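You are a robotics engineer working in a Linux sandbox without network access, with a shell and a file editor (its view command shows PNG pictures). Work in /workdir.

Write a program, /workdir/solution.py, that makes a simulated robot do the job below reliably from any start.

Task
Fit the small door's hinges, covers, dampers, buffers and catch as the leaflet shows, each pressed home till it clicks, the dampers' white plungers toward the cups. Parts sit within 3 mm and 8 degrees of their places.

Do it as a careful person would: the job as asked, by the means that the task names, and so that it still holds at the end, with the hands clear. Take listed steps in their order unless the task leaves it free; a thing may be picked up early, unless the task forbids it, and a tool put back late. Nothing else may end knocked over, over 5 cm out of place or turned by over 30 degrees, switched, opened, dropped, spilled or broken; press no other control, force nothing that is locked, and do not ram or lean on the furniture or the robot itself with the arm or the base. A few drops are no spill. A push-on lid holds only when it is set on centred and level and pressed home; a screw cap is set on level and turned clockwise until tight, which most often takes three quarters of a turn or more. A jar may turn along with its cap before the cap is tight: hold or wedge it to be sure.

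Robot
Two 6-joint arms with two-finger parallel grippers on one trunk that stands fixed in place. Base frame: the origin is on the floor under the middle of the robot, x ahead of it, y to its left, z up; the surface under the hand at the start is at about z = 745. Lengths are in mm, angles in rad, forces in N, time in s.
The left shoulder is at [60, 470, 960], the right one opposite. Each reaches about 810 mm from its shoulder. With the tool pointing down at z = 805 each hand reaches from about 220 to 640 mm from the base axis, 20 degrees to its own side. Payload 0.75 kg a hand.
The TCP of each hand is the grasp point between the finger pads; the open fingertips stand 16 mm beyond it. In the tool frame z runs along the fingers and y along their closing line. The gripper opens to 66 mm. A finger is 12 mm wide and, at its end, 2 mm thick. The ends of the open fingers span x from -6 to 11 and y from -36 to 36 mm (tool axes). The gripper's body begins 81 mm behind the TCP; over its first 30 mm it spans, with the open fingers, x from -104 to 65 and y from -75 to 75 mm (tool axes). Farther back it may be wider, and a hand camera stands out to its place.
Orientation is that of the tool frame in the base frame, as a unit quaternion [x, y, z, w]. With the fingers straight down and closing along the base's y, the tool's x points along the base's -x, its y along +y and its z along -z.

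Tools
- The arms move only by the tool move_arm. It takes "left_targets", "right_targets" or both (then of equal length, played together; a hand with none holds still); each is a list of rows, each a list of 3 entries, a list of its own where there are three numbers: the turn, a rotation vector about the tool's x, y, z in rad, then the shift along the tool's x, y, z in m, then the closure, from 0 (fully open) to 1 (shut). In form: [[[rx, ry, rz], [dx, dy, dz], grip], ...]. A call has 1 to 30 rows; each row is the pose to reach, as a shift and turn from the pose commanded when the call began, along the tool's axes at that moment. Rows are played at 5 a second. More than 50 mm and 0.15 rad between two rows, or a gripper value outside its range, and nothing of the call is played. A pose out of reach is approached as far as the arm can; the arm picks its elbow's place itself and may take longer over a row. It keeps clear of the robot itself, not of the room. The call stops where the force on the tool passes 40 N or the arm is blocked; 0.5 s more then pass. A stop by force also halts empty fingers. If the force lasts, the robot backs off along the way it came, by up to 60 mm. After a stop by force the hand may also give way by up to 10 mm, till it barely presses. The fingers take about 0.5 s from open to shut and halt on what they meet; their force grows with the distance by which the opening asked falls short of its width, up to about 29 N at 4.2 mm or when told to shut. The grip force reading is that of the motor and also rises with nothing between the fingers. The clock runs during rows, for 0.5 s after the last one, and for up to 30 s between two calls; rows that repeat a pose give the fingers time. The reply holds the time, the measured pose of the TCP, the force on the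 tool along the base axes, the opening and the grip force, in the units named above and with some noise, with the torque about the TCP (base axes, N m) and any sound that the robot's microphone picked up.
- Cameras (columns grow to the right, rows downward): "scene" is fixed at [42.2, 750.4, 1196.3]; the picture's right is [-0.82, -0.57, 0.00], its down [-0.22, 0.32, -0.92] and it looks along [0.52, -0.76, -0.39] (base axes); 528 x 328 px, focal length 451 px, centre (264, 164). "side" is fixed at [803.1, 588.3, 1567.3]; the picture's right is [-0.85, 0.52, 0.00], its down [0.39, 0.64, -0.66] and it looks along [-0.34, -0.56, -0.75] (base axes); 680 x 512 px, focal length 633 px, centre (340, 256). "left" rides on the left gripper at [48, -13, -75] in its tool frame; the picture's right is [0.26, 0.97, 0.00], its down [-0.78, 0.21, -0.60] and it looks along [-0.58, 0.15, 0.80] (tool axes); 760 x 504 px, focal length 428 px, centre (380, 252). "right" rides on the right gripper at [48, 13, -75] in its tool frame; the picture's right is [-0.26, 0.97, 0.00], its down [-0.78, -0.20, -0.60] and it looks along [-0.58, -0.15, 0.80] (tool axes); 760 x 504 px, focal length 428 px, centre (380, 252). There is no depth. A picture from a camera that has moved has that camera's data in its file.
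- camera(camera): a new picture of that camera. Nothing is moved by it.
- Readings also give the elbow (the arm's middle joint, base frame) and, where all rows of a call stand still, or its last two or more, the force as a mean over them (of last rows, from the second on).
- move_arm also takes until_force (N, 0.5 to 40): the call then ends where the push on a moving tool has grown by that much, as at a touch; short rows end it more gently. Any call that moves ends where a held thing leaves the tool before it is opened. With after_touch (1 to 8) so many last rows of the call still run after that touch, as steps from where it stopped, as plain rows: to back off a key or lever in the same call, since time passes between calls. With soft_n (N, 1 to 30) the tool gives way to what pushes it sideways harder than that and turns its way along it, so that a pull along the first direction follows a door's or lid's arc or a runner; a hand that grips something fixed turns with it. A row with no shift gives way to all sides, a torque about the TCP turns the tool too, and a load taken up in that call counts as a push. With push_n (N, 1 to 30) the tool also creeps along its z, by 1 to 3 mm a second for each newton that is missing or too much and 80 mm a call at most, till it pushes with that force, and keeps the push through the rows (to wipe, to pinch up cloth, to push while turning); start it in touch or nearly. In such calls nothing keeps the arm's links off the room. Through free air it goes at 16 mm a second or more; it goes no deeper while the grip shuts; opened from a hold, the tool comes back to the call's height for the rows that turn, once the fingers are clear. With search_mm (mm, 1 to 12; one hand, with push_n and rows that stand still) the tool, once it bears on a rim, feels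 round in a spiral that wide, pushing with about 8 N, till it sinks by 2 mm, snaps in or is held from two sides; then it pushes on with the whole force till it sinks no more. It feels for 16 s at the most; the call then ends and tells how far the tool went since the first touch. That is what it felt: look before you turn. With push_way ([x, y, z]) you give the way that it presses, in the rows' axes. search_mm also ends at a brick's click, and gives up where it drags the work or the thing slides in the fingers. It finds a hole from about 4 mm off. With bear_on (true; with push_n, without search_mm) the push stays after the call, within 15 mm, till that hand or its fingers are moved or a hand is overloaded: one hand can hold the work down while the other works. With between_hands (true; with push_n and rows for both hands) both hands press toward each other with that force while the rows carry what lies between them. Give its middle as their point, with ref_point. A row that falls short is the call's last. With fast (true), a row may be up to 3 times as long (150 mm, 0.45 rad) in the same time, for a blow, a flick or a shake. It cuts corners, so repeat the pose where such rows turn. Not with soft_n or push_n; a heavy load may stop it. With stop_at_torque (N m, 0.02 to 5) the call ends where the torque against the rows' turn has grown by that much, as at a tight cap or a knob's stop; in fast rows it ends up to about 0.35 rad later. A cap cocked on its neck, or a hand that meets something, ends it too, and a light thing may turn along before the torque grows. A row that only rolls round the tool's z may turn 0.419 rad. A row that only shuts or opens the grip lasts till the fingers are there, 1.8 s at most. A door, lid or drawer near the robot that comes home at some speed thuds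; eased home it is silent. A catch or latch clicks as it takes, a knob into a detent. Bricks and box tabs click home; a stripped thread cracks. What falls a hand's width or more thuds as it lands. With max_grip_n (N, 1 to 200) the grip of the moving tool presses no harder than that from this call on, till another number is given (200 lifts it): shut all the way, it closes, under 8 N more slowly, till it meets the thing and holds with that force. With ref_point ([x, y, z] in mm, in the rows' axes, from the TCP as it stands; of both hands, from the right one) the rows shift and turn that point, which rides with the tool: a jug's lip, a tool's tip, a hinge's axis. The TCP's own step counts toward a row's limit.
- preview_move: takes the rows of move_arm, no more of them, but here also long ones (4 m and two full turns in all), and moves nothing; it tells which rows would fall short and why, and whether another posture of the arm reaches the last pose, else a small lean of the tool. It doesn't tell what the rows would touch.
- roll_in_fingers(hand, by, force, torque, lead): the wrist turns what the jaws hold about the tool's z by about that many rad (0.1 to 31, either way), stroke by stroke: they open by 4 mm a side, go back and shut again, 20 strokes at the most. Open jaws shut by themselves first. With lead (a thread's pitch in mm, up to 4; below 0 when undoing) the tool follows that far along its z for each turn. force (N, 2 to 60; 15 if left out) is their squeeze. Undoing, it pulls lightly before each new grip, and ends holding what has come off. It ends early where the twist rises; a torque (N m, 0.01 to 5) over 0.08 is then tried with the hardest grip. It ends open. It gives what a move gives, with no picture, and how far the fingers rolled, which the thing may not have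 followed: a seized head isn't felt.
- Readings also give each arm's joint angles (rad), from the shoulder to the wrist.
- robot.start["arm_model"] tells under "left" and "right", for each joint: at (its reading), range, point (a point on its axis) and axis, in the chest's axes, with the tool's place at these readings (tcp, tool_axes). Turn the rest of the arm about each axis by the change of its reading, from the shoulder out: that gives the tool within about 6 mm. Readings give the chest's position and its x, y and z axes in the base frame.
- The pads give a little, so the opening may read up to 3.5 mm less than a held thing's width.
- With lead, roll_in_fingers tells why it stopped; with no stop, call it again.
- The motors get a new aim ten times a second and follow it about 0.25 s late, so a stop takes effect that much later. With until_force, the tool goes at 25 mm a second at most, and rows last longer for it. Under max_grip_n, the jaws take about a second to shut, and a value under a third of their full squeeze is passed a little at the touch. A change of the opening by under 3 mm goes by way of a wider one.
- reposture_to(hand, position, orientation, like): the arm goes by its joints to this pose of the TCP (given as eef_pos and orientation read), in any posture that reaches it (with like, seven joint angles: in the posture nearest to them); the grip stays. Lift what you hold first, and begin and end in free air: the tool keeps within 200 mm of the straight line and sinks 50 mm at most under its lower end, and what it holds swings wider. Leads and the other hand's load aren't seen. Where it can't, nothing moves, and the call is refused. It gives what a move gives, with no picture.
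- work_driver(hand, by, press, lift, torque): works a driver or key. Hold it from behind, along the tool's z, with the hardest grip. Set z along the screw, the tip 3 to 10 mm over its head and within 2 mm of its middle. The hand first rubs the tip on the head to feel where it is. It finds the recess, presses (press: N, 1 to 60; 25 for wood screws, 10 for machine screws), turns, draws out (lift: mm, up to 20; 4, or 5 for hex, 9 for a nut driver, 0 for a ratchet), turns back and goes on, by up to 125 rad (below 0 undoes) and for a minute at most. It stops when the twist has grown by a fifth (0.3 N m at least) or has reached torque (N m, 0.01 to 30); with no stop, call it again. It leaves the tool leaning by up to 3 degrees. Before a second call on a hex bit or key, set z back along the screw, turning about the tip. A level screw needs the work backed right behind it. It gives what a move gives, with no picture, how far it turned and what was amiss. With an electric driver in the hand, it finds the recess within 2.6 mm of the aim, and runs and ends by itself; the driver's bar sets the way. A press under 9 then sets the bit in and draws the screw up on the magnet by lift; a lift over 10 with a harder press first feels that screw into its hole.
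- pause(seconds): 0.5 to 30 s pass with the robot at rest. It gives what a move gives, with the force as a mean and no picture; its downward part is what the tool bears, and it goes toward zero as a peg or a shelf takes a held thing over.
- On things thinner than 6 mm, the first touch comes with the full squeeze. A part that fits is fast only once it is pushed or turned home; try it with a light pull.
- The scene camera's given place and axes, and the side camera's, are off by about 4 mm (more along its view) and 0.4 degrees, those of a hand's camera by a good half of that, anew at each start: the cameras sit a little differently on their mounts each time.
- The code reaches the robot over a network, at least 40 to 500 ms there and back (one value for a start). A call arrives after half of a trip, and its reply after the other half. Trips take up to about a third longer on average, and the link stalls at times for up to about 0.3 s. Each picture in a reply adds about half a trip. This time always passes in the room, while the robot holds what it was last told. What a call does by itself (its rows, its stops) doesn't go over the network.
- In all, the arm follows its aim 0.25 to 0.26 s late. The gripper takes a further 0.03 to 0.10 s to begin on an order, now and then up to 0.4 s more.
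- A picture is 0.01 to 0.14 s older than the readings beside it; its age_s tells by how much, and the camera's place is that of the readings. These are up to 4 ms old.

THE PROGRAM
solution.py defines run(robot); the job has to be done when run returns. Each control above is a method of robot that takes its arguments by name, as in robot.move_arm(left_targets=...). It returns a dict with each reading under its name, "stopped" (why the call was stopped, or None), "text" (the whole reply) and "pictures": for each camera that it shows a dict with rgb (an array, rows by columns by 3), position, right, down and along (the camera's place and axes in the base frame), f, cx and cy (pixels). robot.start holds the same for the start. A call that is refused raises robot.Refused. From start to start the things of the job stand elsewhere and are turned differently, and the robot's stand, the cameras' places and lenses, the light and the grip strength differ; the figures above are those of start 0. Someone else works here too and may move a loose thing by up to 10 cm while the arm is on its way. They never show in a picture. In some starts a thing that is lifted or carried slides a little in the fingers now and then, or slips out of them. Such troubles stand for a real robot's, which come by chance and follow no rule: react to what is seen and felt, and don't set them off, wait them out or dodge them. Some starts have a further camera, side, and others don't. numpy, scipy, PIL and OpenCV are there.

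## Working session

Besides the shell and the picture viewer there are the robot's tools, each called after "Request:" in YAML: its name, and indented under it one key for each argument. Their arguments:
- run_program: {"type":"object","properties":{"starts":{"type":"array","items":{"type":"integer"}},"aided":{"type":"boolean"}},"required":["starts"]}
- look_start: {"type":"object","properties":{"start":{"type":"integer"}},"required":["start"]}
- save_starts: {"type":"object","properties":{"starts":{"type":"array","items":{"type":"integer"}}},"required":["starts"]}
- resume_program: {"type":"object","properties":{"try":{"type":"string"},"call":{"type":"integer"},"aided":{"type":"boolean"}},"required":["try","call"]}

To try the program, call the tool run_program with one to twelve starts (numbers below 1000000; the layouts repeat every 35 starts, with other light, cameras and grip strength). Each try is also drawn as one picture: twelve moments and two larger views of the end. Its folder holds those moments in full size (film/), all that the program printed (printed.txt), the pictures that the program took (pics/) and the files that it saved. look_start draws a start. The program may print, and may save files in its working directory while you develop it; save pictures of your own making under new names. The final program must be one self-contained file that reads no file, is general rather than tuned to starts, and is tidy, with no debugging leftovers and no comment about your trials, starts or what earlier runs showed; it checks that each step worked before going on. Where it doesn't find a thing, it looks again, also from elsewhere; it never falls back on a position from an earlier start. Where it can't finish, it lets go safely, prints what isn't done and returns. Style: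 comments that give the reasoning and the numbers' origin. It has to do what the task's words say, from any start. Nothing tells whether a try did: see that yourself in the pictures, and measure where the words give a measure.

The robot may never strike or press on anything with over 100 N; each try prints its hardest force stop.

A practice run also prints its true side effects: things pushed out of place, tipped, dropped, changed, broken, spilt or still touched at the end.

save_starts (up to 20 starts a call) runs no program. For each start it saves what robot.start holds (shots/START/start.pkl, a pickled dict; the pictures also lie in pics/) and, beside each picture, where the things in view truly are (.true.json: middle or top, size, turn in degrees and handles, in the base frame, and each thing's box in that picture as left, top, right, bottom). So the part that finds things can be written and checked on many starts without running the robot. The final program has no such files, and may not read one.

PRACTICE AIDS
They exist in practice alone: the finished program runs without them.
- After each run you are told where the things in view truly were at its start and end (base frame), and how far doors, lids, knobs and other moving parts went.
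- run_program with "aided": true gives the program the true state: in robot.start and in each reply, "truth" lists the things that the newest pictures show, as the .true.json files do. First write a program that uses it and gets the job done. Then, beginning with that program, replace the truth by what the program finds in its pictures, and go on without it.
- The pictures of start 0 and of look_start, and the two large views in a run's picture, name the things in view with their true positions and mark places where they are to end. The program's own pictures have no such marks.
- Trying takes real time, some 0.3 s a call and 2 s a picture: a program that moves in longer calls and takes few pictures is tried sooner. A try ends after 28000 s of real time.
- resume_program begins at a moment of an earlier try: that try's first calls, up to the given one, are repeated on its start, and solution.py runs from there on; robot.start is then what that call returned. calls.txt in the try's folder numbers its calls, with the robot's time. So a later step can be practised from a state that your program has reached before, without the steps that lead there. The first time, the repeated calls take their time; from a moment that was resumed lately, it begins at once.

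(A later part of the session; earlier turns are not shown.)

```bash
cd /workdir; cat src/d_arm.py src/f_plan.py
```

```text
# -------------------------------------------------------------------- arms

class Setback(Exception):
    """A step did not go as planned; the hands are freed and the part is looked for anew."""


def upright(lean=0., toward=0., roll=0.):
    """Tool pointing down, its tip leant toward this bearing, then rolled about itself (degrees)."""
    return turn(Z, toward) @ turn(Y, 180 - lean) @ turn(Z, roll)


class Arm:
    """One arm: its kinematics, what its camera has taught about them, and its moves.

    Joint angles here are geometric ones, reckoned from the tool's reading:
    bearing, upper arm from the upright, elbow bend, forearm roll, wrist bend, tool roll.
    """

    AXES = (2, 1, 1, 2, 1, 2)
    # A joint's aim is where it would rest without friction: SAG (rad) beyond its command, for the arm's weight.
    # Friction leaves it DRAG behind its aim, whichever way it moves. Both were measured in slow sweeps.
    SAG = np.array([0, 18., 6., 0, 0, 0]) / 1000
    DRAG = np.array([2.5, 22., 6., 2.5, 3., 2.]) / 1000
    # N mm per rad, from pressing on the board: the shoulder gives most.
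    STIFFNESS = np.array([300, 170, 400, 130, 130, 60]) * 1000.
    TOUCH = 4.      # N: in free air the upward force reads within 3 of zero
    # The unknowns: six joint offsets, the camera's twist on its mount, the arm's twist on its stand.
    DOUBT = np.r_[np.radians([2] * 6), np.radians([.3] * 3), [2.5] * 3, np.radians([.1, .1, .6]), [9] * 3]
    SCATTER = spread(.06, .25)       # what those unknowns leave unexplained in the camera's pose

    def __init__(self, cell, name, jig):
        self.cell, self.name, self.to_jig = cell, name, inv(jig)
        start = cell.robot.start
        model = start['arm_model'][name]
        points = np.array([model['point'][i] for i in (1, 3, 5)] + [model['tcp']])
        self.shoulder = start['chest position'] + points[0] @ np.array(start['chest axes'])
        self.links = norm(np.diff(points, axis=0))
        crank = np.radians(angle(points[1] - points[0], Z)) - model['at'][1]
        self.stops = np.delete(model['range'], 2, 0) + np.array([0, crank, -crank, 0, 0, 0])[:, None] + [.002, -.002]
        self.limits = self.stops + [.06, -.06]
        self.limits[1, 1] += .06     # the far holes need all that the shoulder has
        self.limits[2, 0] = .33      # nearer to stretched, the arm falls short
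        self.limits[4, 0] = .22      # the wrist stays clear of its singular, straight posture
        self.side = 1 if self.shoulder[1] > 0 else -1
        self.mount = inv(self.reading()) @ View(start['pictures'][name]).pose
        self.lens = self.mount       # the camera as the fingers see it; mount is how the joints see it
        self.sightings, self.errors, self.doubt = [], np.zeros(18), np.diag(self.DOUBT ** 2)
        self.grip, self.aim = 0., self.joints
        self.local = np.eye(4)       # what the last picture added to the unknowns' prediction
        self.load = self.hold = None      # the part in the fingers, and its pose in the tool's frame
        self.tried = []                   # the poses at which it has taken, seated or poked a part

    def reading(self):
        x, y, z, w = unit(np.array(self.cell.reply[self.name + '_orientation'], float))
        half = np.arctan2(norm(np.array([x, y, z])), w)
        return pose(rot(2 * half * unit(np.array([x, y, z]))), self.cell.reply[self.name + '_eef_pos'])

    @property
    def joints(self):
        return self.inverse(self.reading())

    @property
    def opening(self):
        return self.cell.reply[self.name + '_opening']

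    @property
    def force(self):
        return self.cell.reply.get(self.name + '_mean force') or self.cell.reply[self.name + '_force']

    def chain(self, joints):
        """The tool's pose in the base frame, and each joint's twist there."""
        R, p, twists = np.eye(3), self.shoulder, []
        for value, axis, link in zip(joints, self.AXES, (0, *self.links[:2], 0, 0, self.links[2])):
            a = R[:, axis]
            twists.append([*a, p[1] * a[2] - p[2] * a[1], p[2] * a[0] - p[0] * a[2], p[0] * a[1] - p[1] * a[0]])
            R = R @ rot(value * (Y if axis == 1 else Z))
            p = p + link * R[:, 2]
        return pose(R, p), np.array(twists).T

    def inverse(self, T):
        """The joint angles for a pose of the tool in the base frame, or for a stack of poses."""
        upper, fore, hand = self.links
        wrist = T[..., :3, 3] - hand * T[..., :3, 2] - self.shoulder
        elbow = np.arccos(np.clip((norm(wrist) ** 2 - upper ** 2 - fore ** 2) / (2 * upper * fore), -1, 1))
        bearing = np.arctan2(wrist[..., 1], wrist[..., 0])
        rise = np.arctan2(norm(wrist[..., :2]), wrist[..., 2]) - np.arctan2(
            fore * np.sin(elbow), upper + fore * np.cos(elbow))
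        across = np.stack([-np.sin(bearing), np.cos(bearing), 0 * bearing], -1)
        along = np.sin(rise + elbow)[..., None] * np.cross(across, Z) + np.cos(rise + elbow)[..., None] * Z
        M = np.stack([np.cross(across, along), across, along], -2) @ T[..., :3, :3]
        return np.stack([bearing, rise, elbow, np.arctan2(M[..., 1, 2], M[..., 0, 2]),
                         np.arccos(np.clip(M[..., 2, 2], -1, 1)), np.arctan2(M[..., 2, 1], -M[..., 2, 0])], -1)

    def camera(self, joints):
        """Where the camera truly is, in the jig's frame, and how that changes with the unknowns."""
        stand = twist(self.errors[12:])
        T, twists = self.chain(joints + self.errors[:6])
        T = T @ self.mount @ twist(self.errors[6:12])
        camera = stand @ self.to_jig @ T
        return camera, np.c_[adjoint(inv(T)) @ twists, np.eye(6), adjoint(inv(camera))]

    def learn(self, joints, camera, doubt):
        """Refits the unknowns to all camera poses that pictures of the jig have given."""
        self.sightings.append((joints, camera, np.linalg.inv(doubt + self.SCATTER)))
        for _ in range(3 if len(self.sightings) < 12 else 1):
            normal, side = np.diag(self.DOUBT ** -2), -self.errors / self.DOUBT ** 2
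            for joints, camera, information in self.sightings:
                expected, rates = self.camera(joints)
                error = untwist(inv(expected) @ camera)
                trust = 1 if len(self.sightings) < 6 else 1 / (1 + error @ information @ error / 30)
                normal = normal + trust * rates.T @ information @ rates
                side = side + trust * rates.T @ information @ error
            self.doubt = np.linalg.inv(normal)
            self.errors = self.errors + self.doubt @ side

    def rebase(self, T):
        """The jig has slid: T carries poses from its old frame into its new one."""
        stand = twist(self.errors[12:])
        self.to_jig, self.local = inv(stand) @ T @ stand @ self.to_jig, np.eye(4)
        self.sightings = [(joints, T @ camera, information) for joints, camera, information in self.sightings]

    def tool(self, joints=None):
        """Where the fingers truly are, in the jig's frame."""
        return self.local @ self.camera(self.joints if joints is None else joints)[0] @ inv(self.lens)

    def solve(self, tool):
        """The joint readings that put the fingers there (one pose or a stack), in reach or not."""
        before = inv(self.local @ twist(self.errors[12:]) @ self.to_jig)
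        after = self.lens @ inv(self.mount @ twist(self.errors[6:12]))
        return self.inverse(before @ tool @ after) - self.errors[:6]

    def room(self, joints):
        """How far (rad) the joints are from their nearest limit; below 0 is out of reach."""
        return np.minimum(joints - self.limits[:, 0], self.limits[:, 1] - joints).min(-1)

    def bearing(self, point):
        """Degrees from the shoulder to a point of the jig's frame."""
        way = point - apply(self.to_jig, self.shoulder)
        return np.degrees(np.arctan2(way[1], way[0]))

    def rates(self, point):
        """How the hand turns, and this point of it moves, with each joint (in the jig's axes)."""
        T, twists = self.chain(self.joints + self.errors[:6])
        tool = self.tool()
        return adjoint(shift(-apply(tool, point)) @ tool @ inv(T)) @ twists

    def play(self, aims, grips=None):
        """Sends aims for the joints as rows of move_arm."""
        aims = np.clip(aims, *(self.stops.T + self.SAG))
        aims = [step for last, aim in zip([self.aim, *aims], aims) for step in self.between(last, aim, 48.)]
        grips = grips or [self.grip] * len(aims)
        for first in range(0, len(aims), 20):      # 20 rows turn by less than half a turn
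            origin = inv(self.chain(self.aim - self.SAG)[0])
            steps = [untwist(origin @ self.chain(aim - self.SAG)[0]) for aim in aims[first:first + 20]]
            rows = [[s[:3].tolist(), (s[3:] / 1000).tolist(), float(g)] for s, g in zip(steps, grips[first:])]
            reply = self.cell.call('move_arm', **{self.name + '_targets': rows})
            self.aim, self.grip = aims[first + len(rows) - 1], rows[-1][2]
            if reply['stopped'] or 'out of reach' in reply['text']:
                self.aim = self.joints + self.SAG * bool(reply['stopped'])
                raise Setback(reply['stopped'] or 'the arm fell short')

    def between(self, first, last, stride=45.):
        """Joint angles after first up to last, no more than stride mm and 0.13 rad apart."""
        for n in itertools.count(1):
            steps = np.linspace(first, last, n + 1)
            poses = [self.chain(joints)[0] for joints in steps]
            moves = np.array([untwist(inv(a) @ b) for a, b in zip(poses, poses[1:])])
            if norm(moves[:, 3:]).max() < stride and norm(moves[:, :3]).max() < .13:
                return list(steps[1:])

    def follow(self, path):
        """Moves along joint waypoints, leading each joint by its friction.

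        At the end the lead is taken back, which stops the joints from creeping on.
        """
        joints, aims = self.joints, [self.aim]
        for waypoint in np.clip(path, *self.limits.T):
            last, lead = joints, self.DRAG * np.clip((waypoint - joints) / .002, -1, 1)
            if np.abs(waypoint - joints).max() > .05:      # all joints are to set out together
                aims += self.between(aims[-1], joints + lead + (waypoint - joints) * .05)
            aims += self.between(aims[-1], waypoint + lead)
            joints = waypoint
        self.play(aims[1:] + [aims[-1]] * 2 + [joints])
        self.observe(last, 0)

    def observe(self, before, trail):
        """The true aim wanders by millimetres as the arm moves; in free air, how the joints followed tells where it is."""
        joints = self.joints
        if self.force[2] < self.TOUCH - 1:
            self.aim = joints + np.where(np.abs(joints - before) > .003 + .1 * self.DRAG,
                                         np.sign(joints - before) * self.DRAG * trail,
                                         np.clip(self.aim - joints, -self.DRAG, self.DRAG))

    def line(self, tool, step=8.):
        """Moves the fingers straight to this pose, step mm a row."""
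        first = self.tool()
        way = untwist(inv(first) @ tool)
        n = int(max(norm(way[3:]) / step, norm(way[:3]) / .08)) + 1
        self.follow([self.solve(first @ twist(way * k / n)) for k in range(1, n + 1)])

    def relax(self):
        """Takes all lead and all push off the joints."""
        self.play(self.between(self.aim, self.joints, 8.))

    def steer(self, tool, point, down):
        """One small step of a point of the hand toward its place at this pose.

        It goes down by that many mm; with None, its height is corrected like the rest.
        """
        joints, rates, now = self.joints, self.rates(point), self.tool()
        error = np.r_[rotvec(tool[:3, :3] @ now[:3, :3].T), apply(tool, point) - apply(now, point)]
        step = np.linalg.solve(rates, np.r_[np.zeros(5), -(down or 0)])
        # The shoulder has 25 mm of slack, and taking that up scatters the aim: it only ever feeds down,
        # and the other joints steer. A tilt counts only as it nears a degree.
        levers = np.maximum(norm(rates[3:].T), 20)
        weights = np.r_[np.minimum(12000 * np.abs(error[:3]), 200) + 10, 1, 1, down is None]
        ease = np.array([1, 0, .6, .6, 1, 1]) / levers
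        steering = weights[:, None] * rates * ease
        step += .7 * ease * np.linalg.solve(steering.T @ steering + .015 * np.eye(6), steering.T @ (weights * error))
        slack = np.maximum(.75 * self.DRAG - np.sign(step) * (self.aim - joints), 0)
        worth = np.abs(step) * levers > .03 + .04 * slack * levers
        step /= max(np.abs(step).max() / .1, 1)      # near a straight wrist the step would grow beyond bounds
        self.play([self.aim + worth * (step + np.sign(step) * slack)])
        self.observe(joints, 1)

    def lower(self, tool, point=NIP, short=0., within=.6, level=None, slant=0 * Z):
        """Feeds the hand down until it is short mm over this pose; False if it meets something first.

        The steps shrink on the way, and wait for the point (tool frame) to be within so many mm of its line.
        With a level, a hand that is too low by that many mm is raised again; without, 3 mm too low will do.
        The line is upright, or its last 20 mm go sideways by slant for each mm of height.
        """
        stalled, waited, moving = 0, 0, True
        tool = shift(0, 0, short) @ tool
        for _ in range(40):
            before = apply(self.tool(), point)
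            error = before - apply(tool, point)
            left = error[2]
            astray = norm((error - slant * np.clip(left, 0, 20))[:2]) - within - .04 * waited
            self.cell.note('lower', self, left, error, rotvec(tool[:3, :3] @ self.tool()[:3, :3].T))
            if self.cell.heard or (-(level or 3) - .04 * waited < left < .5 and astray < 0) or (left < -3 and not level):
                return True
            if stalled > 6 or self.force[2] > self.TOUCH + 2 * moving:
                break
            down = np.clip(left / 2.5, 1, 6) * (left > .5 and astray < .4 * (left - 1.5) * (left > 1.5))
            waited += not down
            self.steer(shift(slant * np.clip(left - down, 0, 20)) @ tool, point,
                       None if level and left < -level / 2 else down)
            moving = before[2] - apply(self.tool(), point)[2] > .25
            stalled = 0 if moving else stalled + bool(down)
        return False

    def press(self, point, most):
        """Presses this point of the hand straight down, 1.5 N more at a time, until a sound is heard or it is most N.

        Each joint's aim is moved by what that force asks of its spring, so that no push goes sideways.
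        """
        sank = spent = depth = 0
        while not self.cell.heard and self.force[2] < most and spent < 2 * most + 15 and depth < 12:
            before, rates = apply(self.tool(), point)[2], self.rates(point)
            more = 1.5 if sank < .6 else .5
            aim = self.aim + np.linalg.solve(rates, [0, 0, 0, 0, 0, -sank]) - rates[5] * more / self.STIFFNESS
            self.play(self.between(self.aim, aim, 5.) + [aim] * 2)
            sank = max(before - apply(self.tool(), point)[2], 0)
            spent, depth = spent + more, depth + sank
            self.cell.note('press', self, spent, sank)

    def set_grip(self, *openings):
        """Sets the fingers to these openings, one a row (0: squeeze), while the arm holds still."""
        self.play([self.aim] * len(openings), [float(np.clip(1 - opening / 66, 0, 1)) for opening in openings])

    def open_wide(self, least=30):
        """Fingers that are nearly shut hide most of the hand camera's picture."""
        if self.opening < least - 5:
            self.set_grip(least)

    def look(self, picture, hiding=()):
        """A picture from this hand, located on the jig. Take it right after a move."""
        view = View(picture)
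        view.pose, rates = self.camera(self.joints)
        view.doubt = rates @ self.doubt @ rates.T + self.SCATTER
        view.paint(view.free, finger_shape(self.opening), inv(self.lens), 0, 7)
        outside = view.free.copy()
        for shape, T in hiding:
            view.paint(view.free, shape, inv(view.pose) @ T, 0, 4)
        matched, share, camera, information = view.locate(view.doubt)
        if (share < .72 or self.cell.shaken) and len(self.sightings) > 5:
            # The jig lies loose, and some 7 N slide it. Does the picture fit much better if it has slid?
            slide = adjoint(inv(view.pose))
            slid = view.locate(view.doubt + slide @ spread([0, 0, 1.2], [7, 7, 0]) @ slide.T)
            self.cell.note('slid?', matched, share, slid[:2], view.pose @ inv(slid[2]))
            if slid[0] > (70 if self.cell.shaken else 1.2 * matched + 15) and slid[1] > .7:
                self.cell.jig_slid(twist(untwist(view.pose @ inv(slid[2])) * [0, 0, 1, 1, 1, 0]))
                view.pose = self.camera(self.joints)[0]
                matched, share, camera, information = view.locate(view.doubt)
        view.free, view.located = outside, matched > 25 and share > .5
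        if view.located:
            # The fit leant on the prior: what the picture says by itself is worked back out of it.
            prior = np.linalg.inv(view.doubt)
            doubt = np.linalg.inv(information + prior / 100)
            alone = view.pose @ twist(doubt @ (information + prior) @ untwist(inv(view.pose) @ camera))
            if matched > 60:
                self.learn(self.joints, alone, doubt)
            view.pose, view.doubt = camera, np.linalg.inv(information + prior)
        self.local = view.pose @ inv(self.camera(self.joints)[0])
        self.cell.note('look', self, view, matched, share)
        return view

    def find_fingers(self, picture):
        """Fits the camera's place on the hand to the open fingers in a picture."""
        view, shape = View(picture), finger_shape(self.opening)
        fits = [view.settle(shape, shift(offset) @ self.lens, self.mount, spread(.25, 2.5), (15, 15, 10, 6, 4, 2, 2))
                for offset in np.r_[box(-2, 2, -2, 2, -2, 2), np.zeros((1, 3))]]
        self.lens = max(fits, key=lambda fit: fit[0])[2]

    def sighting(self, R, target, distance, row):
        """The tool's pose, turned as R, whose camera has the target this far off, in that row of its picture."""
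        line = self.lens[:3, :3] @ unit(np.array([0, row - 252, 428.]))
        return pose(R, target - R @ (self.lens[:3, 3] + distance * line))


# ---------------------------------------------------------------- planning

def finger_points(opening):
    points = []
    for back in np.r_[0:12:2, 12:30:3, 30:78:8]:
        x0, x1, inner, outer = finger_section(FINGER_TIP - back)
        points += [(x, opening / 2 + y, FINGER_TIP - back) for x in np.linspace(x0, x1, 5) for y in (inner, outer)]
    points = np.r_[points, [(x, opening / 2 + y, z) for x, z in ((28.5, -52), (20, -41)) for y in (5, 18, 30)]]
    return np.r_[points, points * [1, -1, 1]]


# The gripper's body as the task gives it, the camera in front of it and the wrist behind it.
BODY = Shape()
for size in ((-104, 65, -75, 75, -111, -81), (40, 62, -25, 25, -81, -70), (-50, 45, -45, 45, -230, -111)):
    BODY.solid(box(*size))
BODY_POINTS = np.array([(x, y, -81) for x in np.linspace(-104, 65, 13) for y in np.linspace(-75, 75, 11)
                        if x in (-104, 65) or abs(y) == 75 or abs(y) < 1] +
                       list(np.vstack(BODY.solids)) + list(box(-104, 45, -45, 45, -150, -150)))


class Part:
    def __init__(self, kind, T):
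        self.kind, self.pose = kind, T
        self.lost = self.fast = False      # not where it was last seen; snapped into a seat
        self.pokes = 0                     # how often it has been pressed since it was put down
        self.shifts = 0                    # how often it was to be moved out of another part's way

    @property
    def middle(self):
        return apply(self.pose, self.kind.middle)


class Relief:
    """Height map (1 mm cells) of the robot's platform, the jig, the leaflet and these parts."""

    CORNER, SIZE = np.array([-450, -650]), np.array([900, 1300])

    def __init__(self, jig, leaflet, parts):
        heights = np.full(self.SIZE, TABLE, 'f4')
        x, y = np.ogrid[:self.SIZE[0], :self.SIZE[1]]
        x, y = x + self.CORNER[0], y + self.CORNER[1]
        # The robot's own platform and its arms' stands, as preview_move shows them.
        ahead, aside = (row[0] * x + row[1] * y + row[3] for row in jig[:2])
        heights[ahead < 236] = 850 - jig[2, 3]
        heights[(ahead < 225) & (np.abs(np.abs(aside) - 470) < 115)] = 970 - jig[2, 3]
        for x0, x1, y0, y1, _, top in JIG_BOXES:
            (i, j), (k, l) = np.round([[x0, y0], [x1, y1]] - self.CORNER).astype(int)
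            heights[i:k + 1, j:l + 1] = np.maximum(heights[i:k + 1, j:l + 1], top)
        for hx, hy, r, floor in WIDE_HOLES:
            heights[np.hypot(x - hx, np.abs(y) - hy) < r - .5] = floor
        # The card, 8 mm larger all round for the doubt in its place, and its stand behind it.
        x, y = x - leaflet[0, 3], y - leaflet[1, 3]
        c, s = leaflet[1, 1], -leaflet[0, 1]
        behind, aside = c * x + s * y + 8, np.abs(c * y - s * x)
        heights = np.maximum(heights, TABLE + np.minimum(behind * 1.73, 275) * (aside < 218) * (behind < 225))
        for part in parts:
            points = apply(part.pose, part.kind.skin)
            np.maximum.at(heights, self.cells(points), points[:, 2])
        self.widened = {0: heights.astype('f4')}

    def cells(self, points):
        cell = np.clip((points[..., :2] - self.CORNER + .5).astype(int), 0, self.SIZE - 1)
        return cell[..., 0], cell[..., 1]

    def gap(self, points, margin):
        """The least height of each set of points over all that lies within margin mm sideways."""
        if margin not in self.widened:
            form = cv2.MORPH_RECT if margin > 6 else cv2.MORPH_ELLIPSE
            self.widened[margin] = cv2.dilate(self.widened[0], cv2.getStructuringElement(form, (2 * margin + 1,) * 2))
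        return (points[..., 2] - self.widened[margin][self.cells(points)]).min(-1)


class Grasps:
    """The ways to hold a kind of part: tool poses in its frame, with their widths and costs.

    A family gives the closing line, the width there, the point to pinch, how far
    the tips may reach past it, its cost, and the most that the tool may lean from
    the part's upright when seating it (None: only good for turning it over).
    """

    ASKEW = np.arange(-4, 5)      # in steps of 5 degrees

    def __init__(self, *families):
        tools, rows, neighbours = [], [], []
        for across, width, point, depths, cost, most in families:
            order = np.arange(72 * 2 * len(depths))
            neighbours.append(len(tools) + np.array([np.roll(order, k * 2 * len(depths)) for k in self.ASKEW]))
            for pitch, flip, depth in itertools.product(np.arange(-180, 180, 5), (1, -1), depths):
                way = turn(across, pitch) @ (X if across[2] else -Z)
                R = frame(way, np.cross(flip * across, way))
                tools.append(pose(R, point + depth * way - R @ NIP))
                rows.append((width, cost + .3 * (max(depths) - depth), most is not None and abs(pitch) <= most))
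        self.tools = np.array(tools)
        self.widths, self.costs, self.seating = np.array(rows).T
        self.neighbours = np.hstack(neighbours)      # the same grasps, swung by ASKEW about the closing line


GRASPS = {
    HINGE: Grasps((Y, 17.7, (-20, 0, 18), (4,), 0, 45), (Y, 17.7, (-34, 0, 18), (4,), 1, 45),
                  (Y, 17.7, (-55, 0, 18), (4,), 3, None), (Z, 13.8, (-38, 0, 19), (3,), 3, None)),
    COVER: Grasps(*[(X, 16.8, (0, y, 2.8), (0, .8, 1.6, 2.4), 0, 35) for y in (-20, 20)]),
    DAMPER: Grasps((Y, 24.4, (0, 0, 6), (1, 4), 0, 55), (X, 52, (6, 0, 7.2), (1, 3), 2, None)),
    BUFFER: Grasps((Y, 13.5, (0, 0, 4.4), (1, 2, 3), 0, 55)),
    CATCH: Grasps((Y, 20.5, (0, 0, 4), (.5, 1.5, 2.5), 0, 55))}


# A loose part is light, so shutting fingers turn it till it lies flat on their pads: the hand
# may come skewed to it, about the tool's x or z. These are such skews, with their costs.
SKEWS = [(shift(NIP - 2 * Z) @ pose(turn(X, x) @ turn(Z, z)) @ shift(2 * Z - NIP), 3 + np.hypot(x, z) / 5)
         for x, z in ((15, 0), (-15, 0), (30, 0), (-30, 0), (0, 22), (0, -22), (18, 18), (18, -18), (-18, 18), (-18, -18))]


def likenesses(kind, T):
    """The poses that look the same as T."""
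    yaws = range(0, 360, 10) if kind.axial else (0, 180) if kind is COVER else (0,)
    if kind.axial and abs(T[2, 2]) < .99:      # begin with the y axis level
        T = pose(frame(T[:3, 2], Z), T[:3, 3])
    return np.array([T @ pose(turn(Z, yaw)) for yaw in yaws])


def aligned(kind, seat, T):
    """Of the poses that a part may have in this seat, the one nearest to T."""
    if kind.axial:
        return pose(turn(unit(np.cross(T[:3, 2], Z)), angle(T[:3, 2], Z)) @ T[:3, :3], seat[:3, 3])
    return min(likenesses(kind, seat), key=lambda S: norm(rotvec(S[:3, :3].T @ T[:3, :3])))


def posture_cost(arm, tools, least=.02):
    """What it costs the arm to hold the tool so (a stack of poses); infinite within least rad of its limits.

    A pose that was tried before would not be wanted again, had it worked: it costs more.
    """
    room = arm.room(arm.solve(tools))
    lean = np.degrees(np.arccos(np.clip(-tools[..., 2, 2], -1, 1)))
    cost = (lean / 40) ** 2 + 1.5 * np.exp(-np.abs(room) / .12)
    for tried in arm.tried:
        cost += 2 * np.exp(-np.square((tools - tried)[..., :3, :] / [.6, .6, .6, 25]).sum((-1, -2)))
    return np.where((room > least) & (lean < 62 - 200 * least), cost, np.inf)


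def crowding_cost(relief, tools, widths):
    """What it costs to have the hand there, shut and opened a little; infinite where it would touch."""
    cost = np.where(relief.gap(apply(tools, BODY_POINTS), 8) > 5, 0, np.inf)
    for width in np.unique(widths):
        i = np.nonzero((widths == width) & np.isfinite(cost))[0]
        points = apply(tools[i], finger_points(width + 4))
        for margin, gap, price in ((1, .7, np.inf), (1, 1.3, .4), (1, 2, .5), (3, .7, 2.5), (5, .7, 1)):
            cost[i] += np.where(relief.gap(points, margin) < gap, price, 0)
    return cost


def grasp_costs(arm, kind, T, relief, wanted, skew):
    """For each wanted grasp of a part at T: its least cost, and the tool's pose for that."""
    grasps = GRASPS[kind]
    tools = likenesses(kind, T)[:, None] @ (grasps.tools @ skew)
    costs = np.full(tools.shape[:2], np.inf)
    i = np.nonzero((tools[..., 2, 2] < -.5) & (np.abs(tools[..., 2, 1]) < .84) & wanted)
    costs[i] = posture_cost(arm, tools[i]) + 6 * tools[i][:, 2, 1] ** 2
    i = np.nonzero(np.isfinite(costs))
    costs[i] += np.where(arm.room(arm.solve(shift(0, 0, 25) @ tools[i])) > 0, 0, np.inf)
    costs[i] += crowding_cost(relief, tools[i], grasps.widths[i[1]])
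    return costs.min(0), tools[costs.argmin(0), np.arange(len(grasps.tools))]


def arm_balls(arm, joints):
    """Balls (middles in the jig's frame, radii) that contain the forearm and the hand."""
    tool = arm.tool(joints)
    hand = apply(tool, np.array([(0, 0, -5), (0, 0, -45), (0, 0, -105), (-70, 0, -105), (0, 0, -190)]))
    slope = np.sin(joints[1])
    elbow = apply(arm.to_jig, arm.shoulder + arm.links[0] * np.array(
        [slope * np.cos(joints[0]), slope * np.sin(joints[0]), np.cos(joints[1])]))
    return np.r_[hand, np.linspace(hand[-1], elbow, 5)[1:]], np.array([40, 60, 85, 50, 55, 50, 50, 50, 55])


def balls_gap(first, second):
    return (norm(first[0][:, None] - second[0]) - first[1][:, None] - second[1]).min()
```

```bash
cd /workdir; cat src/a_geom.py src/b_models.py; cat dev/full.py dev/dbg.py dev/lib.py; cat dev/sum.py
```

```text
import itertools

import cv2
import numpy as np
from scipy.spatial import ConvexHull

HANDS = ('left', 'right')
X, Y, Z = np.eye(3)


# ---------------------------------------------------------------- geometry

def rot(vector):
    return cv2.Rodrigues(np.array(vector, float))[0]


def turn(axis, degrees):
    return rot(np.asarray(axis) * np.radians(degrees))


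def rotvec(R):
    return cv2.Rodrigues(np.ascontiguousarray(R))[0].ravel()


def pose(R=np.eye(3), p=(0, 0, 0)):
    T = np.eye(4)
    T[:3, :3], T[:3, 3] = R, p
    return T


def shift(*p):
    return pose(p=np.ravel(p))


def inv(T):
    return pose(T[:3, :3].T, -T[:3, :3].T @ T[:3, 3])


def twist(x):
    """Pose from six numbers: a rotation vector, then a shift."""
    return pose(rot(x[:3]), x[3:])


def untwist(T):
    return np.r_[rotvec(T[:3, :3]), T[:3, 3]]


def adjoint(T):
    """Carries a small twist from T's own frame into its parent frame."""
    A = np.zeros((6, 6))
    A[:3, :3] = A[3:, 3:] = T[:3, :3]
    A[3:, :3] = np.cross(T[:3, 3], T[:3, :3].T).T
    return A


def apply(T, points):
    """Carries points by a pose, or by each of a stack of poses."""
    return points @ np.swapaxes(T[..., :3, :3], -1, -2) + (T[:3, 3] if T.ndim == 2 else T[..., None, :3, 3])


def norm(v):
    return np.sqrt(np.square(v).sum(-1))


def unit(v):
    return v / np.maximum(norm(v), 1e-9)[..., None]


def angle(a, b):
    return np.degrees(np.arccos(np.clip(unit(a) @ unit(b), -1, 1)))


def spread(degrees, mm):
    """Covariance of a twist; each argument is one number or three."""
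    return np.diag(np.r_[np.radians(degrees) * np.ones(3), mm * np.ones(3)] ** 2)


def frame(z, x):
    """Rotation with this z axis and its x axis as near to x as can be."""
    z = unit(np.array(z, float))
    y = unit(np.cross(z, x))
    return np.c_[np.cross(y, z), y, z]


def box(x0, x1, y0, y1, z0, z1):
    return np.array(list(itertools.product((x0, x1), (y0, y1), (z0, z1))), float)


def circle(x, y, z, r, n):
    a = np.arange(n) * 2 * np.pi / n
    return np.c_[x + r * np.cos(a), y + r * np.sin(a), np.full(n, z)]


def sphere(n):
    """n evenly spread directions."""
    z, a = np.linspace(1, -1, 2 * n + 1)[1::2], np.arange(n) * np.pi * (3 - 5 ** .5)
    return np.c_[np.sqrt(1 - z * z) * np.cos(a), np.sqrt(1 - z * z) * np.sin(a), z]


def lathe(x, y, profile, n=32):
    return np.vstack([circle(x, y, z, r, n) for r, z in profile])


def rounded(x0, x1, y0, y1, z0, z1, r, flat=False):
    """Corner points of a box with rounded edges (flat: only the upright ones)."""
    ways = [(1, 0, 0), (0, 1, 0), (1, 1, 0), (2.4, 1, 0), (1, 2.4, 0)]
    if not flat:
        ways += [(0, 0, 1), (1, 0, 1), (0, 1, 1), (1, 1, 1), (2.4, 0, 1), (1, 0, 2.4), (0, 1, 2.4), (0, 2.4, 1)]
    low, high = np.array([[x0, y0, z0], [x1, y1, z1]], float)
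    half = (high - low) / 2 - [r, r, 0 if flat else r] + r * unit(np.array(ways, float))
    return np.vstack([(low + high) / 2 + sign * half for sign in box(-1, 1, -1, 1, -1, 1)])


class Shape:
    """Convex solids, and the edges that a camera sees on them.

    An edge sample is a row of 13: its point, its step along the edge, the way
    toward its brighter side (or 0), the side it is seen from (or 0), its weight.
    """

    def __init__(self):
        self.solids, self.planes, self.outlined = [], [], []
        self.marks = np.zeros((0, 13))

    def solid(self, points, outlined=False):
        hull = ConvexHull(points)
        distinct = np.unique(hull.equations.round(3), axis=0, return_index=True)[1]
        self.solids.append(points[hull.vertices])
        self.planes.append(hull.equations[distinct])
        if outlined:
            self.outlined.append(self.solids[-1])

    def line(self, a, b, bright=(0, 0, 0), seen=(0, 0, 0), step=2.5, weight=1.):
        a, b = np.array(a, float), np.array(b, float)
        n = max(2, int(norm(b - a) / step))
        points = a + (np.arange(n)[:, None] + .5) / n * (b - a)
        rest = np.tile(np.r_[(b - a) / n, bright, seen, weight], (n, 1))
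        self.marks = np.r_[self.marks, np.c_[points, rest]]

    def ring(self, x, y, z, r, bright=1):
        n = int(8 + 1.8 * r)
        out = circle(0, 0, 0, 1, n)
        along = np.cross(Z, out) * 2 * np.pi * r / n
        self.marks = np.r_[self.marks, np.c_[out * r + [x, y, z], along, out * bright, 0 * out, np.ones(n)]]

    def skin(self):
        """Points under 1 mm apart on the solids' surfaces."""
        found = []
        for corners, planes in zip(self.solids, self.planes):
            sides = [np.linspace(a, b, int((b - a) / .9) + 2) for a, b in zip(corners.min(0), corners.max(0))]
            grid = np.stack(np.meshgrid(*sides), -1).reshape(-1, 3)
            depth = -(grid @ planes[:, :3].T + planes[:, 3]).max(1)
            found.append(grid[(depth > -.2) & (depth < .7)])
        return np.vstack(found)

    def hides(self, points, eye, slack=.25):
        """Which sight lines from the points to the eye pass through a solid."""
        hidden = np.zeros(len(points), bool)
        ray = eye - points
        length2 = np.square(ray).sum(1)
        for corners, planes in zip(self.solids, self.planes):
            middle = corners.mean(0)
            t = np.clip(((middle - points) * ray).sum(1) / length2, 0, 1)
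            near = norm(points + t[:, None] * ray - middle) < norm(corners - middle).max()
            i = np.nonzero(near & ~hidden)[0]
            if len(i):
                rate = ray[i] @ planes[:, :3].T + 1e-9
                t = -(points[i] @ planes[:, :3].T + planes[:, 3] + slack) / rate
                hidden[i] = np.where(rate < 0, t, 0).max(1, initial=0) < np.where(rate > 0, t, 1).min(1)
        return hidden

    def edges(self, T, focal, spacing):
        """Edge samples for the shape at pose T in a camera's frame."""
        eye = inv(T)[:3, 3]
        rows = [self.marks[((eye - self.marks[:, :3]) * self.marks[:, 9:12]).sum(1) >= 0]]
        for corners in self.outlined:
            seen = apply(T, corners)
            if seen[:, 2].min() < 8:
                continue
            flat = focal * seen[:, :2] / seen[:, 2:]
            first = cv2.convexHull(flat.astype('f4'), returnPoints=False)[:, 0]
            second = np.roll(first, -1)
            length = norm(flat[second] - flat[first])
            ends = np.r_[0, np.cumsum(length)]
            n = max(8, int(ends[-1] / spacing))
            at = (np.arange(n) + .5) * ends[-1] / n
            j = np.searchsorted(ends, at) - 1
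            way = (corners[second[j]] - corners[first[j]]) / length[j, None]
            points = corners[first[j]] + way * (at - ends[j])[:, None]
            rows.append(np.c_[points, way * ends[-1] / n, np.zeros((n, 6)), np.ones(n)])
        return np.vstack(rows)


# ------------------------------------------------------------------ models
# All sizes were measured from hand-camera pictures. The jig's frame has its
# origin in the middle of the door's top, x away from the robot and z up.

TABLE, BOARD = -31., -19.
CUP_X, CUP_Y = -72.5, 110.
JIG_BLOCKS = [(-95, 95, -180, 180, 0), (59, 89, -260, -230, -7)] + [
    (x0, x1, side * y - half, side * y + half, top) for side in (-1, 1) for x0, x1, y, half, top in (
        (-94, -42.1, 245, 36, -6),            # hinge nest
        (-145.6, -134.2, 245, 8, 6),          # rest for the hinge's arm
        (-107.7, -68.3, 325, 8.3, -8),        # damper rail
        (-20, 3.8, 325, 12, -9))]             # buffer block
BOARD_BOX = (-172, 105.4, -359.4, 359.4, TABLE, BOARD)
JIG_BOXES = [b[:4] + (BOARD, b[4]) for b in JIG_BLOCKS] + [BOARD_BOX] + [
    (*sorted((sx * 61, sx * 103.7)), *sorted((sy * 146, sy * 190.7)), BOARD, -9.2)   # corner blocks
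    for sx in (-1, 1) for sy in (-1, 1)] + [
    (12, 22, y - 24, y + 24, BOARD, -9.8) for y in (-245, 245)]                      # cover rails
# x, distance from the middle line, top and radius; the catch's block (x = 74) is on the right side only.
JIG_HOLES = [(CUP_X, CUP_Y, 0, 17.5), (-63, 87.5, 0, 4.1), (-63, 132.5, 0, 4.1), (73, 155, 0, 3.7), (73, 0, 0, 5.6),
             (-68.1, 245, -6, 18.1), (-58.6, 222.5, -6, 4.75), (-58.6, 267.5, -6, 4.75), (-8.1, 325, -9, 4.2),
             (74, 245, -7, 6.2)]
WIDE_HOLES = [(CUP_X, CUP_Y, 17.5, -12.5), (-68.1, 245, 18.1, BOARD)]      # x, y, radius, floor: a part may lie in these


def jig_shape():
    shape = Shape()
    for size in JIG_BOXES:
        shape.solid(box(*size))

    def rim(x0, x1, y0, y1, z):
        corners = np.array([[x0, y0, z], [x1, y0, z], [x1, y1, z], [x0, y1, z]], float)
        return [(a, b, np.cross(unit(b - a), Z)) for a, b in zip(corners, np.roll(corners, -1, 0))]

    for block in JIG_BLOCKS:
        for a, b, out in rim(*block):
            shape.line(a, b, -out, step=3)
    for a, b, out in rim(*BOARD_BOX[:4], BOARD):
        shape.line(a, b, out, -out, 6, .5)
        shape.line(a, b, -out, out, 6, .5)
    for a, b, out in rim(-42.8, 42.8, -128, 128, 0):      # the door's sunk panel
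        shape.line(a, b, out, -out, 4, .5)
    for x, y, z, r in JIG_HOLES:
        for side in {y, -y} if x != 74 else {-y}:
            shape.ring(x, side, z, r)
    for s in (-1, 1):
        for t in (-1, 1):
            corner = [t * 103.7, s * 190.7, -9.2]
            shape.line([t * 103.7, s * 146, -9.2], corner, -t * X)
            shape.line([t * 61, s * 190.7, -9.2], corner, -s * Y)
    return shape


JIG = jig_shape()
FINGER_TIP = 15.      # how far the fingers reach along the tool's z
NIP = np.array([3.6, 0, FINGER_TIP])      # the middle of the fingertips


def finger_section(z):
    """A finger is a wedge: its x range, and its inner and outer y, at this tool z."""
    back = FINGER_TIP - z
    return -1.4 - .355 * back, 8.6 + .198 * back, -.26 + .1 * back, 1.57 + .45 * back


def finger_shape(opening):
    shape = Shape()
    for s in (-1, 1):
        def corners(z):
            x0, x1, inner, outer = finger_section(z)
            return np.array([[x, s * (opening / 2 + y), z] for y in (inner, outer) for x in (x0, x1)])

        tip, root = corners(FINGER_TIP), corners(-37)
        shape.solid(np.r_[tip, corners(-62)])
        shape.solid(lathe(17.5, -52, [(11, s * (opening / 2 + y)) for y in (5, 30)], 12)[:, [0, 2, 1]])
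        shape.line(tip[0], tip[1], Z, step=1)
        shape.line(tip[1], tip[3], Z)
        shape.line(tip[0], root[0], -X, -s * Y, 1.8)
        shape.line(tip[3], root[3], s * Y, step=1.8)
        shape.line(tip[1], root[1], seen=-s * Y, weight=.5)
        for x in (9.27, -9.77):       # the window in the inner face
            shape.line([2.5, s * (opening / 2 + 1.5), -2.8], [x, root[0, 1], -37], seen=-s * Y, weight=.5)
    return shape


def leaflet_shape():
    """The card's outline and printed grid; its frame lies in its face, at the middle of its foot."""
    shape = Shape()
    for s in (-1, 1):
        for y, low, high in ((210, 5, 307), (201, 14, 275), (100.5, 14, 275), (0, 14, 275)):
            for t in (-1, 1):
                shape.line([0, t * y, low], [0, t * y, high], s * Y, step=10)
        for half, z in ((210, 5), (201, 14), (201, 144.5), (201, 275), (210, 307)):
            shape.line([0, -half, z], [0, half, z], s * Z, step=10)
    return shape


class Kind:
    """A kind of part. Its frame has z up and z = 0 where it bears on its seat.

    rests are the directions that point up when it lies still; depth is how far it enters its seat;
    plain is the share of its outline that pictures show at the least (the hinge mirrors its surroundings);
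    tint is its colour against the board's (see View.tints), and how much that varies.
    """

    def __init__(self, name, solids, rings, rests, depth, tint, plain=.7, axial=False):
        self.name, self.depth, self.plain, self.axial = name, depth, plain, axial
        self.tint, self.tint_spread = np.array(tint)
        self.shape = Shape()
        for points in solids:
            self.shape.solid(points, outlined=True)
        for ring in rings:
            self.shape.ring(*ring)
        self.corners, self.skin = np.vstack(self.shape.solids), self.shape.skin()
        self.middle = (self.corners.min(0) + self.corners.max(0)) / 2
        self.radius = norm(self.corners - self.middle).max()
        self.rests = unit(np.array(rests, float))
        # The attitudes that a search tries: the usual rests, and all others 15 degrees apart.
        ups = [turn(Y, tilt)[2] for tilt in range(15, 180, 15)] if axial else sphere(180)
        self.turns = np.array([turn(Z, yaw) @ frame(up, [1, .01, .02]).T
                               for up in np.r_[self.rests, ups] for yaw in range(0, 360, 15)])
        self.templates = None

    def outlines(self, directions):
        """For each direction of view: 64 edge points about the middle, and their tangents."""
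        ways = sphere(240)
        if self.templates is None:
            self.templates = []
            for way in ways:
                T = inv(pose(frame(-way, [1, .01, .02]), self.middle + 250 * way))
                rows = self.shape.edges(T, 250, self.radius / 25)
                rows = rows[~self.shape.hides(rows[:, :3], inv(T)[:3, 3])]
                length = np.cumsum(norm(np.cross(rows[:, 3:6], way)))
                self.templates.append(rows[np.searchsorted(length, (np.arange(64) + .5) / 64 * length[-1]), :6])
            self.templates = np.array(self.templates) - np.r_[self.middle, 0, 0, 0]
        rows = self.templates[(directions @ ways.T).argmax(1)]
        return rows[..., :3], rows[..., 3:]


# The hinge's origin is the middle of its cup; its arm runs toward -x.
HINGE = Kind(
    'hinge',
    [lathe(0, 0, [(16.5, -11.5), (17.3, -10), (17.3, 0)]), rounded(1.1, 17.55, -31, 31, 0, 1.5, 4.6, flat=True),
     rounded(-77.8, -6.85, -8.85, 8.85, 12, 25.8, 1.5), rounded(-10, -3, -6, 6, -5, 21, 2.5)] +
    [lathe(9.5, y, [(2.9, -10.4), (3.9, -8.4), (3.9, 0)], 16) for y in (-22.5, 22.5)],
    [(9.5, -22.5, 1.5, 3.25), (9.5, 22.5, 1.5, 3.25), (-70.5, 0, 25.8, 4.15, 0), (-20.5, 0, 25.8, 4.15, 0)],
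    [(.36, 0, .93), (0, 0, 1), (.52, 0, .86)], 11.5, [(-.09, .1, .13), (.06, .07, .2)], .55)
COVER = Kind(
    'cover',
    [rounded(-8.35, 8.35, -33.85, 33.85, 0, 5.6, 1.8)] + [box(-8.4, 8.4, s * 31.9, s * 34, -1.5, .3) for s in (-1, 1)],
    [], [Z, -Z], 1.5, [(-.14, .22, -.3), (.04, .05, .12)])
# The damper's plunger points along +x; two skirts clasp the hinge's arm.
DAMPER = Kind(
    'damper',
    [rounded(-20, 20, -12.2, 12.2, 0, 13.2, 3),
     lathe(0, 7.75, [(3.7, 19), (3.7, 31), (2.9, 32)], 16)[:, [2, 0, 1]]] +
    [np.array([[x, s * y, z] for x in (-13.8, 13.8)
               for y, z in ((12.2, 2), (12.2, -7.8), (10.6, -7.8), (9.5, -5.3), (9.5, 2))]) for s in (-1, 1)],
    [], [Z, -Z, Y, -Y, X], 7.8, [(-.14, .19, .18), (.04, .05, .18)])
BUFFER = Kind(
    'buffer',
    [lathe(0, 0, [(6.73, 0), (6.73, 8.1), (5.4, 9.5)]), lathe(0, 0, [(2.7, -8), (3.7, -6.7), (3.7, 0)], 20)],
    [], [Z, -Z, X], 8, [(.16, -.04, -.33), (.04, .05, .16)], axial=True)
CATCH = Kind(
    'catch',
    [lathe(0, 0, [(10.25, 0), (10.25, 7.9)]), lathe(0, 0, [(7.5, 7.5), (7.5, 9)], 24),
     lathe(0, 0, [(4.7, -9.9), (5.65, -8.3), (5.65, 0)], 20)],
    [(0, 0, 9, 7.5, 0)], [Z, -Z, (.87, 0, .49), X], 9.9, [(.01, -.17, -.12), (.05, .11, .25)], axial=True)


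class Seat:
    """Where a part belongs."""

    def __init__(self, kind, x, y, z):
        self.kind, self.pose, self.tries = kind, shift(x, y, z), 0
        self.name = ('the left ' if y > 0 else 'the right ' if y < 0 else 'the ') + kind.name


def seats():
    """In the leaflet's order. The cover stands a little off the cup; the damper sits between the arm's two screws."""
    return [Seat(kind, x, side * y, z) for kind, x, y, z in (
        (HINGE, CUP_X, CUP_Y, .2), (COVER, CUP_X + 12.2, CUP_Y, 2), (DAMPER, CUP_X - 45.5, CUP_Y, 26.3),
        (BUFFER, 73, 155, 0)) for side in (1, -1)] + [Seat(CATCH, 73, 0, 0)]


def box_distance(points, boxes):
    """Signed distance from each point to the nearest of these boxes."""
    low, high = boxes[:, 0::2], boxes[:, 1::2]
    over = np.maximum(low - points[:, None], points[:, None] - high)
    return (norm(np.maximum(over, 0)) + np.minimum(over.max(2), 0)).min(1, initial=1e3)


def jig_distance(points):
    """Signed distance from each point to the jig and the table; only the four wide holes count."""
    boxes = np.array(JIG_BOXES)
    near = ((boxes[:, 0::2] < points.max(0) + 15) & (boxes[:, 1::2] > points.min(0) - 15)).all(1)
    distance = np.minimum(box_distance(points, boxes[near]), points[:, 2] - TABLE)
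    for x, y, r, floor in WIDE_HOLES:
        inside = r - np.hypot(points[:, 0] - x, np.abs(points[:, 1]) - y)
        distance = np.maximum(distance, np.minimum(inside, points[:, 2] - floor))
    return distance
from dbg import *
import lib
_run=run
def run(robot):
    sys.stdout=open('log.txt','w',1); print('layout',which(robot))
    try: _run(robot)
    finally: dump(); label('end')
from lib import *
import traceback
KINDS={'press-in hinge':HINGE,'hinge damper':DAMPER,'door buffer':BUFFER,'magnet catch':CATCH,'cup cover':COVER}
def which(robot):
    return int(os.getcwd().split('start')[-1].split('_')[0])%35
LOG=dict(n=0,L=[],label='',calls=0,F=[],S=[])
def note(s,what,*k):
    if what=='look':
        arm,view,matched,share=k
        e=untwist(inv(arm.camera(arm.joints)[0])@view.pose); n=LOG['n']; view.n=n
        print('  look',n,LOG['label'],arm.name,int(matched),round(share,2),'res',np.degrees(e[:3]),e[3:])
        cv2.imwrite(f'v{n:03d}.png',view.rgb[...,::-1],[cv2.IMWRITE_PNG_COMPRESSION,1])
        LOG['L'].append(dict(n=n,h=arm.name,label=LOG['label'],pose=view.pose,doubt=view.doubt,f=view.focal,opening=arm.opening,lens=arm.lens,joints=arm.joints,located=view.located,matched=matched,share=share,
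           tools={a.name:(a.tool(),a.opening,a.hold) for a in getattr(s,'arms',[])},parts=[(p.kind.name,p.pose) for p in s.parts])); LOG['n']+=1
        pickle.dump(LOG['L'],open('views.pkl','wb'))
    elif what=='step': label(f'{k[0].name[4:]} {k[0].tries}'); dump()
    elif what=='lower':
        a,left,e,tilt=k; print('     low %.1f'%left,e[:2],np.degrees(tilt).round(1),'F',np.round(a.force,1),'u',((a.aim-a.joints)*1000).round().astype(int))
    elif what=='press':
        a,f,sank=k; print('     prs %.1f sank %.2f'%(f,sank),'F',np.round(a.force,1),'at',apply(a.tool()@a.hold,np.zeros(3)) if a.load else apply(a.tool(),NIP),a.opening)
    else: print(' *',what,*[fmt(x) if getattr(x,'shape',0)==(4,4) else x for x in k])
Cell.note=note
_call=Cell.call
def call(s,name,**kw):
    r=_call(s,name,**kw); LOG['calls']+=1
    extra=[l for l in r['text'].split('\n') if not l.startswith(('left_','right_','time_s','chest','stops so far')) and 'mean force' not in l and 'joints allow' not in l and l]
    if extra or r['stopped']: print('   >>',extra or r['stopped'])
    return r
Cell.call=call
_looks=Cell.looks
def looks(s,arms,without=None):
    cam=s.robot.camera
    class R:
        def __getattr__(self,k): return getattr(robot,k)
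        def camera(self,**kw):
            r=cam(**kw)
            if 'heard' in r['text']: print('   >> CAMERA',r['text'])
            return r
    robot=s.robot; s.robot=R()
    try: return _looks(s,arms,without)
    finally: s.robot=robot
Cell.looks=looks
_follow=Arm.follow
def follow(a,path,*k,**kw):
    q0=a.joints; r=_follow(a,path,*k,**kw); LOG['F'].append((a.name,LOG['label'],q0,np.array(path),a.joints,a.load is not None)); pickle.dump(LOG['F'],open('follow.pkl','wb')); return r
Arm.follow=follow
_play=Arm.play
def play(a,aims,*k):
    q0,a0=a.joints,a.aim; r=_play(a,aims,*k); LOG['S'].append((a.name,LOG['label'],len(aims),q0,a0,a.aim,a.joints,np.array(a.force),a.cell.reply['time_s'])); return r
Arm.play=play
def dump(): pickle.dump(LOG['S'],open('steps.pkl','wb'))
def label(t): LOG['label']=t; print('==',t,'calls',LOG['calls'],'cpu',round(time.process_time()))
def fmt(T): e=untwist(T); return f'{e[3:]} deg {np.degrees(e[:3]).round(1)}'
import glob,sys
_src=''.join(open(f).read() for f in sorted(glob.glob('/workdir/src/[a-z]_*.py')))
import linecache; linecache.cache['SOL']=(len(_src),None,_src.splitlines(True),'SOL')
exec(compile(_src,'SOL','exec'))
np.set_printoptions(precision=2,suppress=True,linewidth=170)
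import pickle,json,time,os
sys.path.insert(0,'/workdir'); from mont import mont
def start(s): return pickle.load(open(f'/workdir/shots/{s%35}/start.pkl','rb'))
def truth(s):
    th={}
    for f in glob.glob(f'/workdir/shots/{s%35}/pics/*.true.json'):
        for t in json.load(open(f))['things']: th[(t['name'],tuple(t['centre']))]=t
    return list(th.values())
def door(s):
    c=np.mean([t['centre'] for t in truth(s) if t['name']=='cup cover'],0); return np.array([c[0]-17,c[1],776.])
def draw(v,items,sc=1,col=(255,0,0),blockers=()):
    im=cv2.resize(v.rgb,None,fx=sc,fy=sc,interpolation=cv2.INTER_CUBIC)
    for shape,T in items:
        for p in (v.samples(shape,T,blockers)[1]+.5)*sc-.5: cv2.circle(im,tuple(int(a) for a in p*16),10 if sc<2 else 14,col,-1,cv2.LINE_AA,4)
    return im[...,::-1].copy()
def save(name,ims,cols,sc=1): cv2.imwrite(f'/workdir/v/{name}.png',mont(ims,cols,sc))
def rundir(r): return glob.glob("/workdir/runs/%03d_start%s"%(tuple(r) if isinstance(r,tuple) else (r,"*")))[0]
def views(r,sel=None):
    V=[]
    for d in pickle.load(open(rundir(r)+'/views.pkl','rb')):
        if sel is not None and not (sel(d) if callable(sel) else d['n'] in sel): continue
        v=View(dict(rgb=cv2.imread(rundir(r)+f"/v{d['n']:03d}.png")[...,::-1].copy(),f=d['f'],cx=380,cy=252,along=Z,right=X,position=Z))
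        v.pose,v.doubt,v.d,v.located=d['pose'],d['doubt'],d,d['located']; v.paint(v.free,finger_shape(d['opening']),inv(d['lens']),0,7); V.append(v)
    return V
def overlay(v):
    im=draw(v,[(JIG,inv(v.pose))]); im[v.free==0]//=2; im[v.free==0,1]+=60; cv2.putText(im,f"{v.d['n']} {v.d['label']}",(4,22),0,.8,(0,0,255),2); return im
RUNS=[(8,s) for s in(1,2,3,4,6,9,11,17,20,23,25,28)]+[(7,5)]
def crop(v,p,r,size=160,items=(),blockers=()):
    Q=apply(inv(v.pose),np.array(p,float)); c=v.pixels(Q); sc=size/2/(r*v.focal/Q[2]); M=np.array([[sc,0,size/2-sc*c[0]],[0,sc,size/2-sc*c[1]]])
    im=cv2.warpAffine(v.rgb[...,::-1],M,(size,size),flags=cv2.INTER_CUBIC)
    for sh,T in items:
        for q in v.samples(sh,T,blockers)[1]: cv2.circle(im,tuple(int(a*16) for a in M@np.r_[q,1]),10,(0,0,255),-1,cv2.LINE_AA,4)
    return im
def closeups(kind):
    for r in RUNS:
        V=views(r,lambda d:d['label'].startswith(kind))
        for i in range(0,len(V),3):
            a=V[i].d['label'].split(); yield r,V[i:i+3],np.array(a[1:4],float),float(a[4]),float(a[5])
import sys,re,glob
for d in sorted(glob.glob(f'/workdir/runs/{sys.argv[1]}_start*')):
    o=''
    for l in open(d+'/log.txt'):
        w=l.split()
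        if l.startswith('=='):
            if w[-5]=='1': o+='\n   '+''.join(x[0].upper() if x in('left','right') else x[:3] for x in w[1:-5])+':'
            else: o+=' |'
        elif '* inserted' in l: o+=' '+('S' if 'snap' in l else 'h' if 'True' in l else 'x')+('P' if 'pop' in l else '')
        elif '* move' in l: o+=' '+w[3][0]+w[4]+('' if w[5]=='True' else '>')+('' if '[0. 0. 0.]' in l else '~')
        elif '* poked' in l: o+=' k'+('S' if 'snap' in l else '')
        elif '>>' in l and 'pop' in l: o+=' POP'
        elif '>>' in l and 'snap' not in l: o+=' <'+l[8:40].strip()+'>'
        elif 'setback' in l: o+=' !'+l.split('setback:')[1].strip().replace('the ','')[:24]
        elif 'RESULT' in l: o+=' ok' if 'True' in l else ' no'
        elif 'JIG SLID' in l: o+=' SLID'
        elif '* survey' in l: o+=' sv%d'%l.count("('")
        elif l.startswith(('Not done','All parts','Traceback')): o+='\n   '+l.strip()[:60]
    print(d.split('/')[-1],o.replace('\n   ','; '))
```

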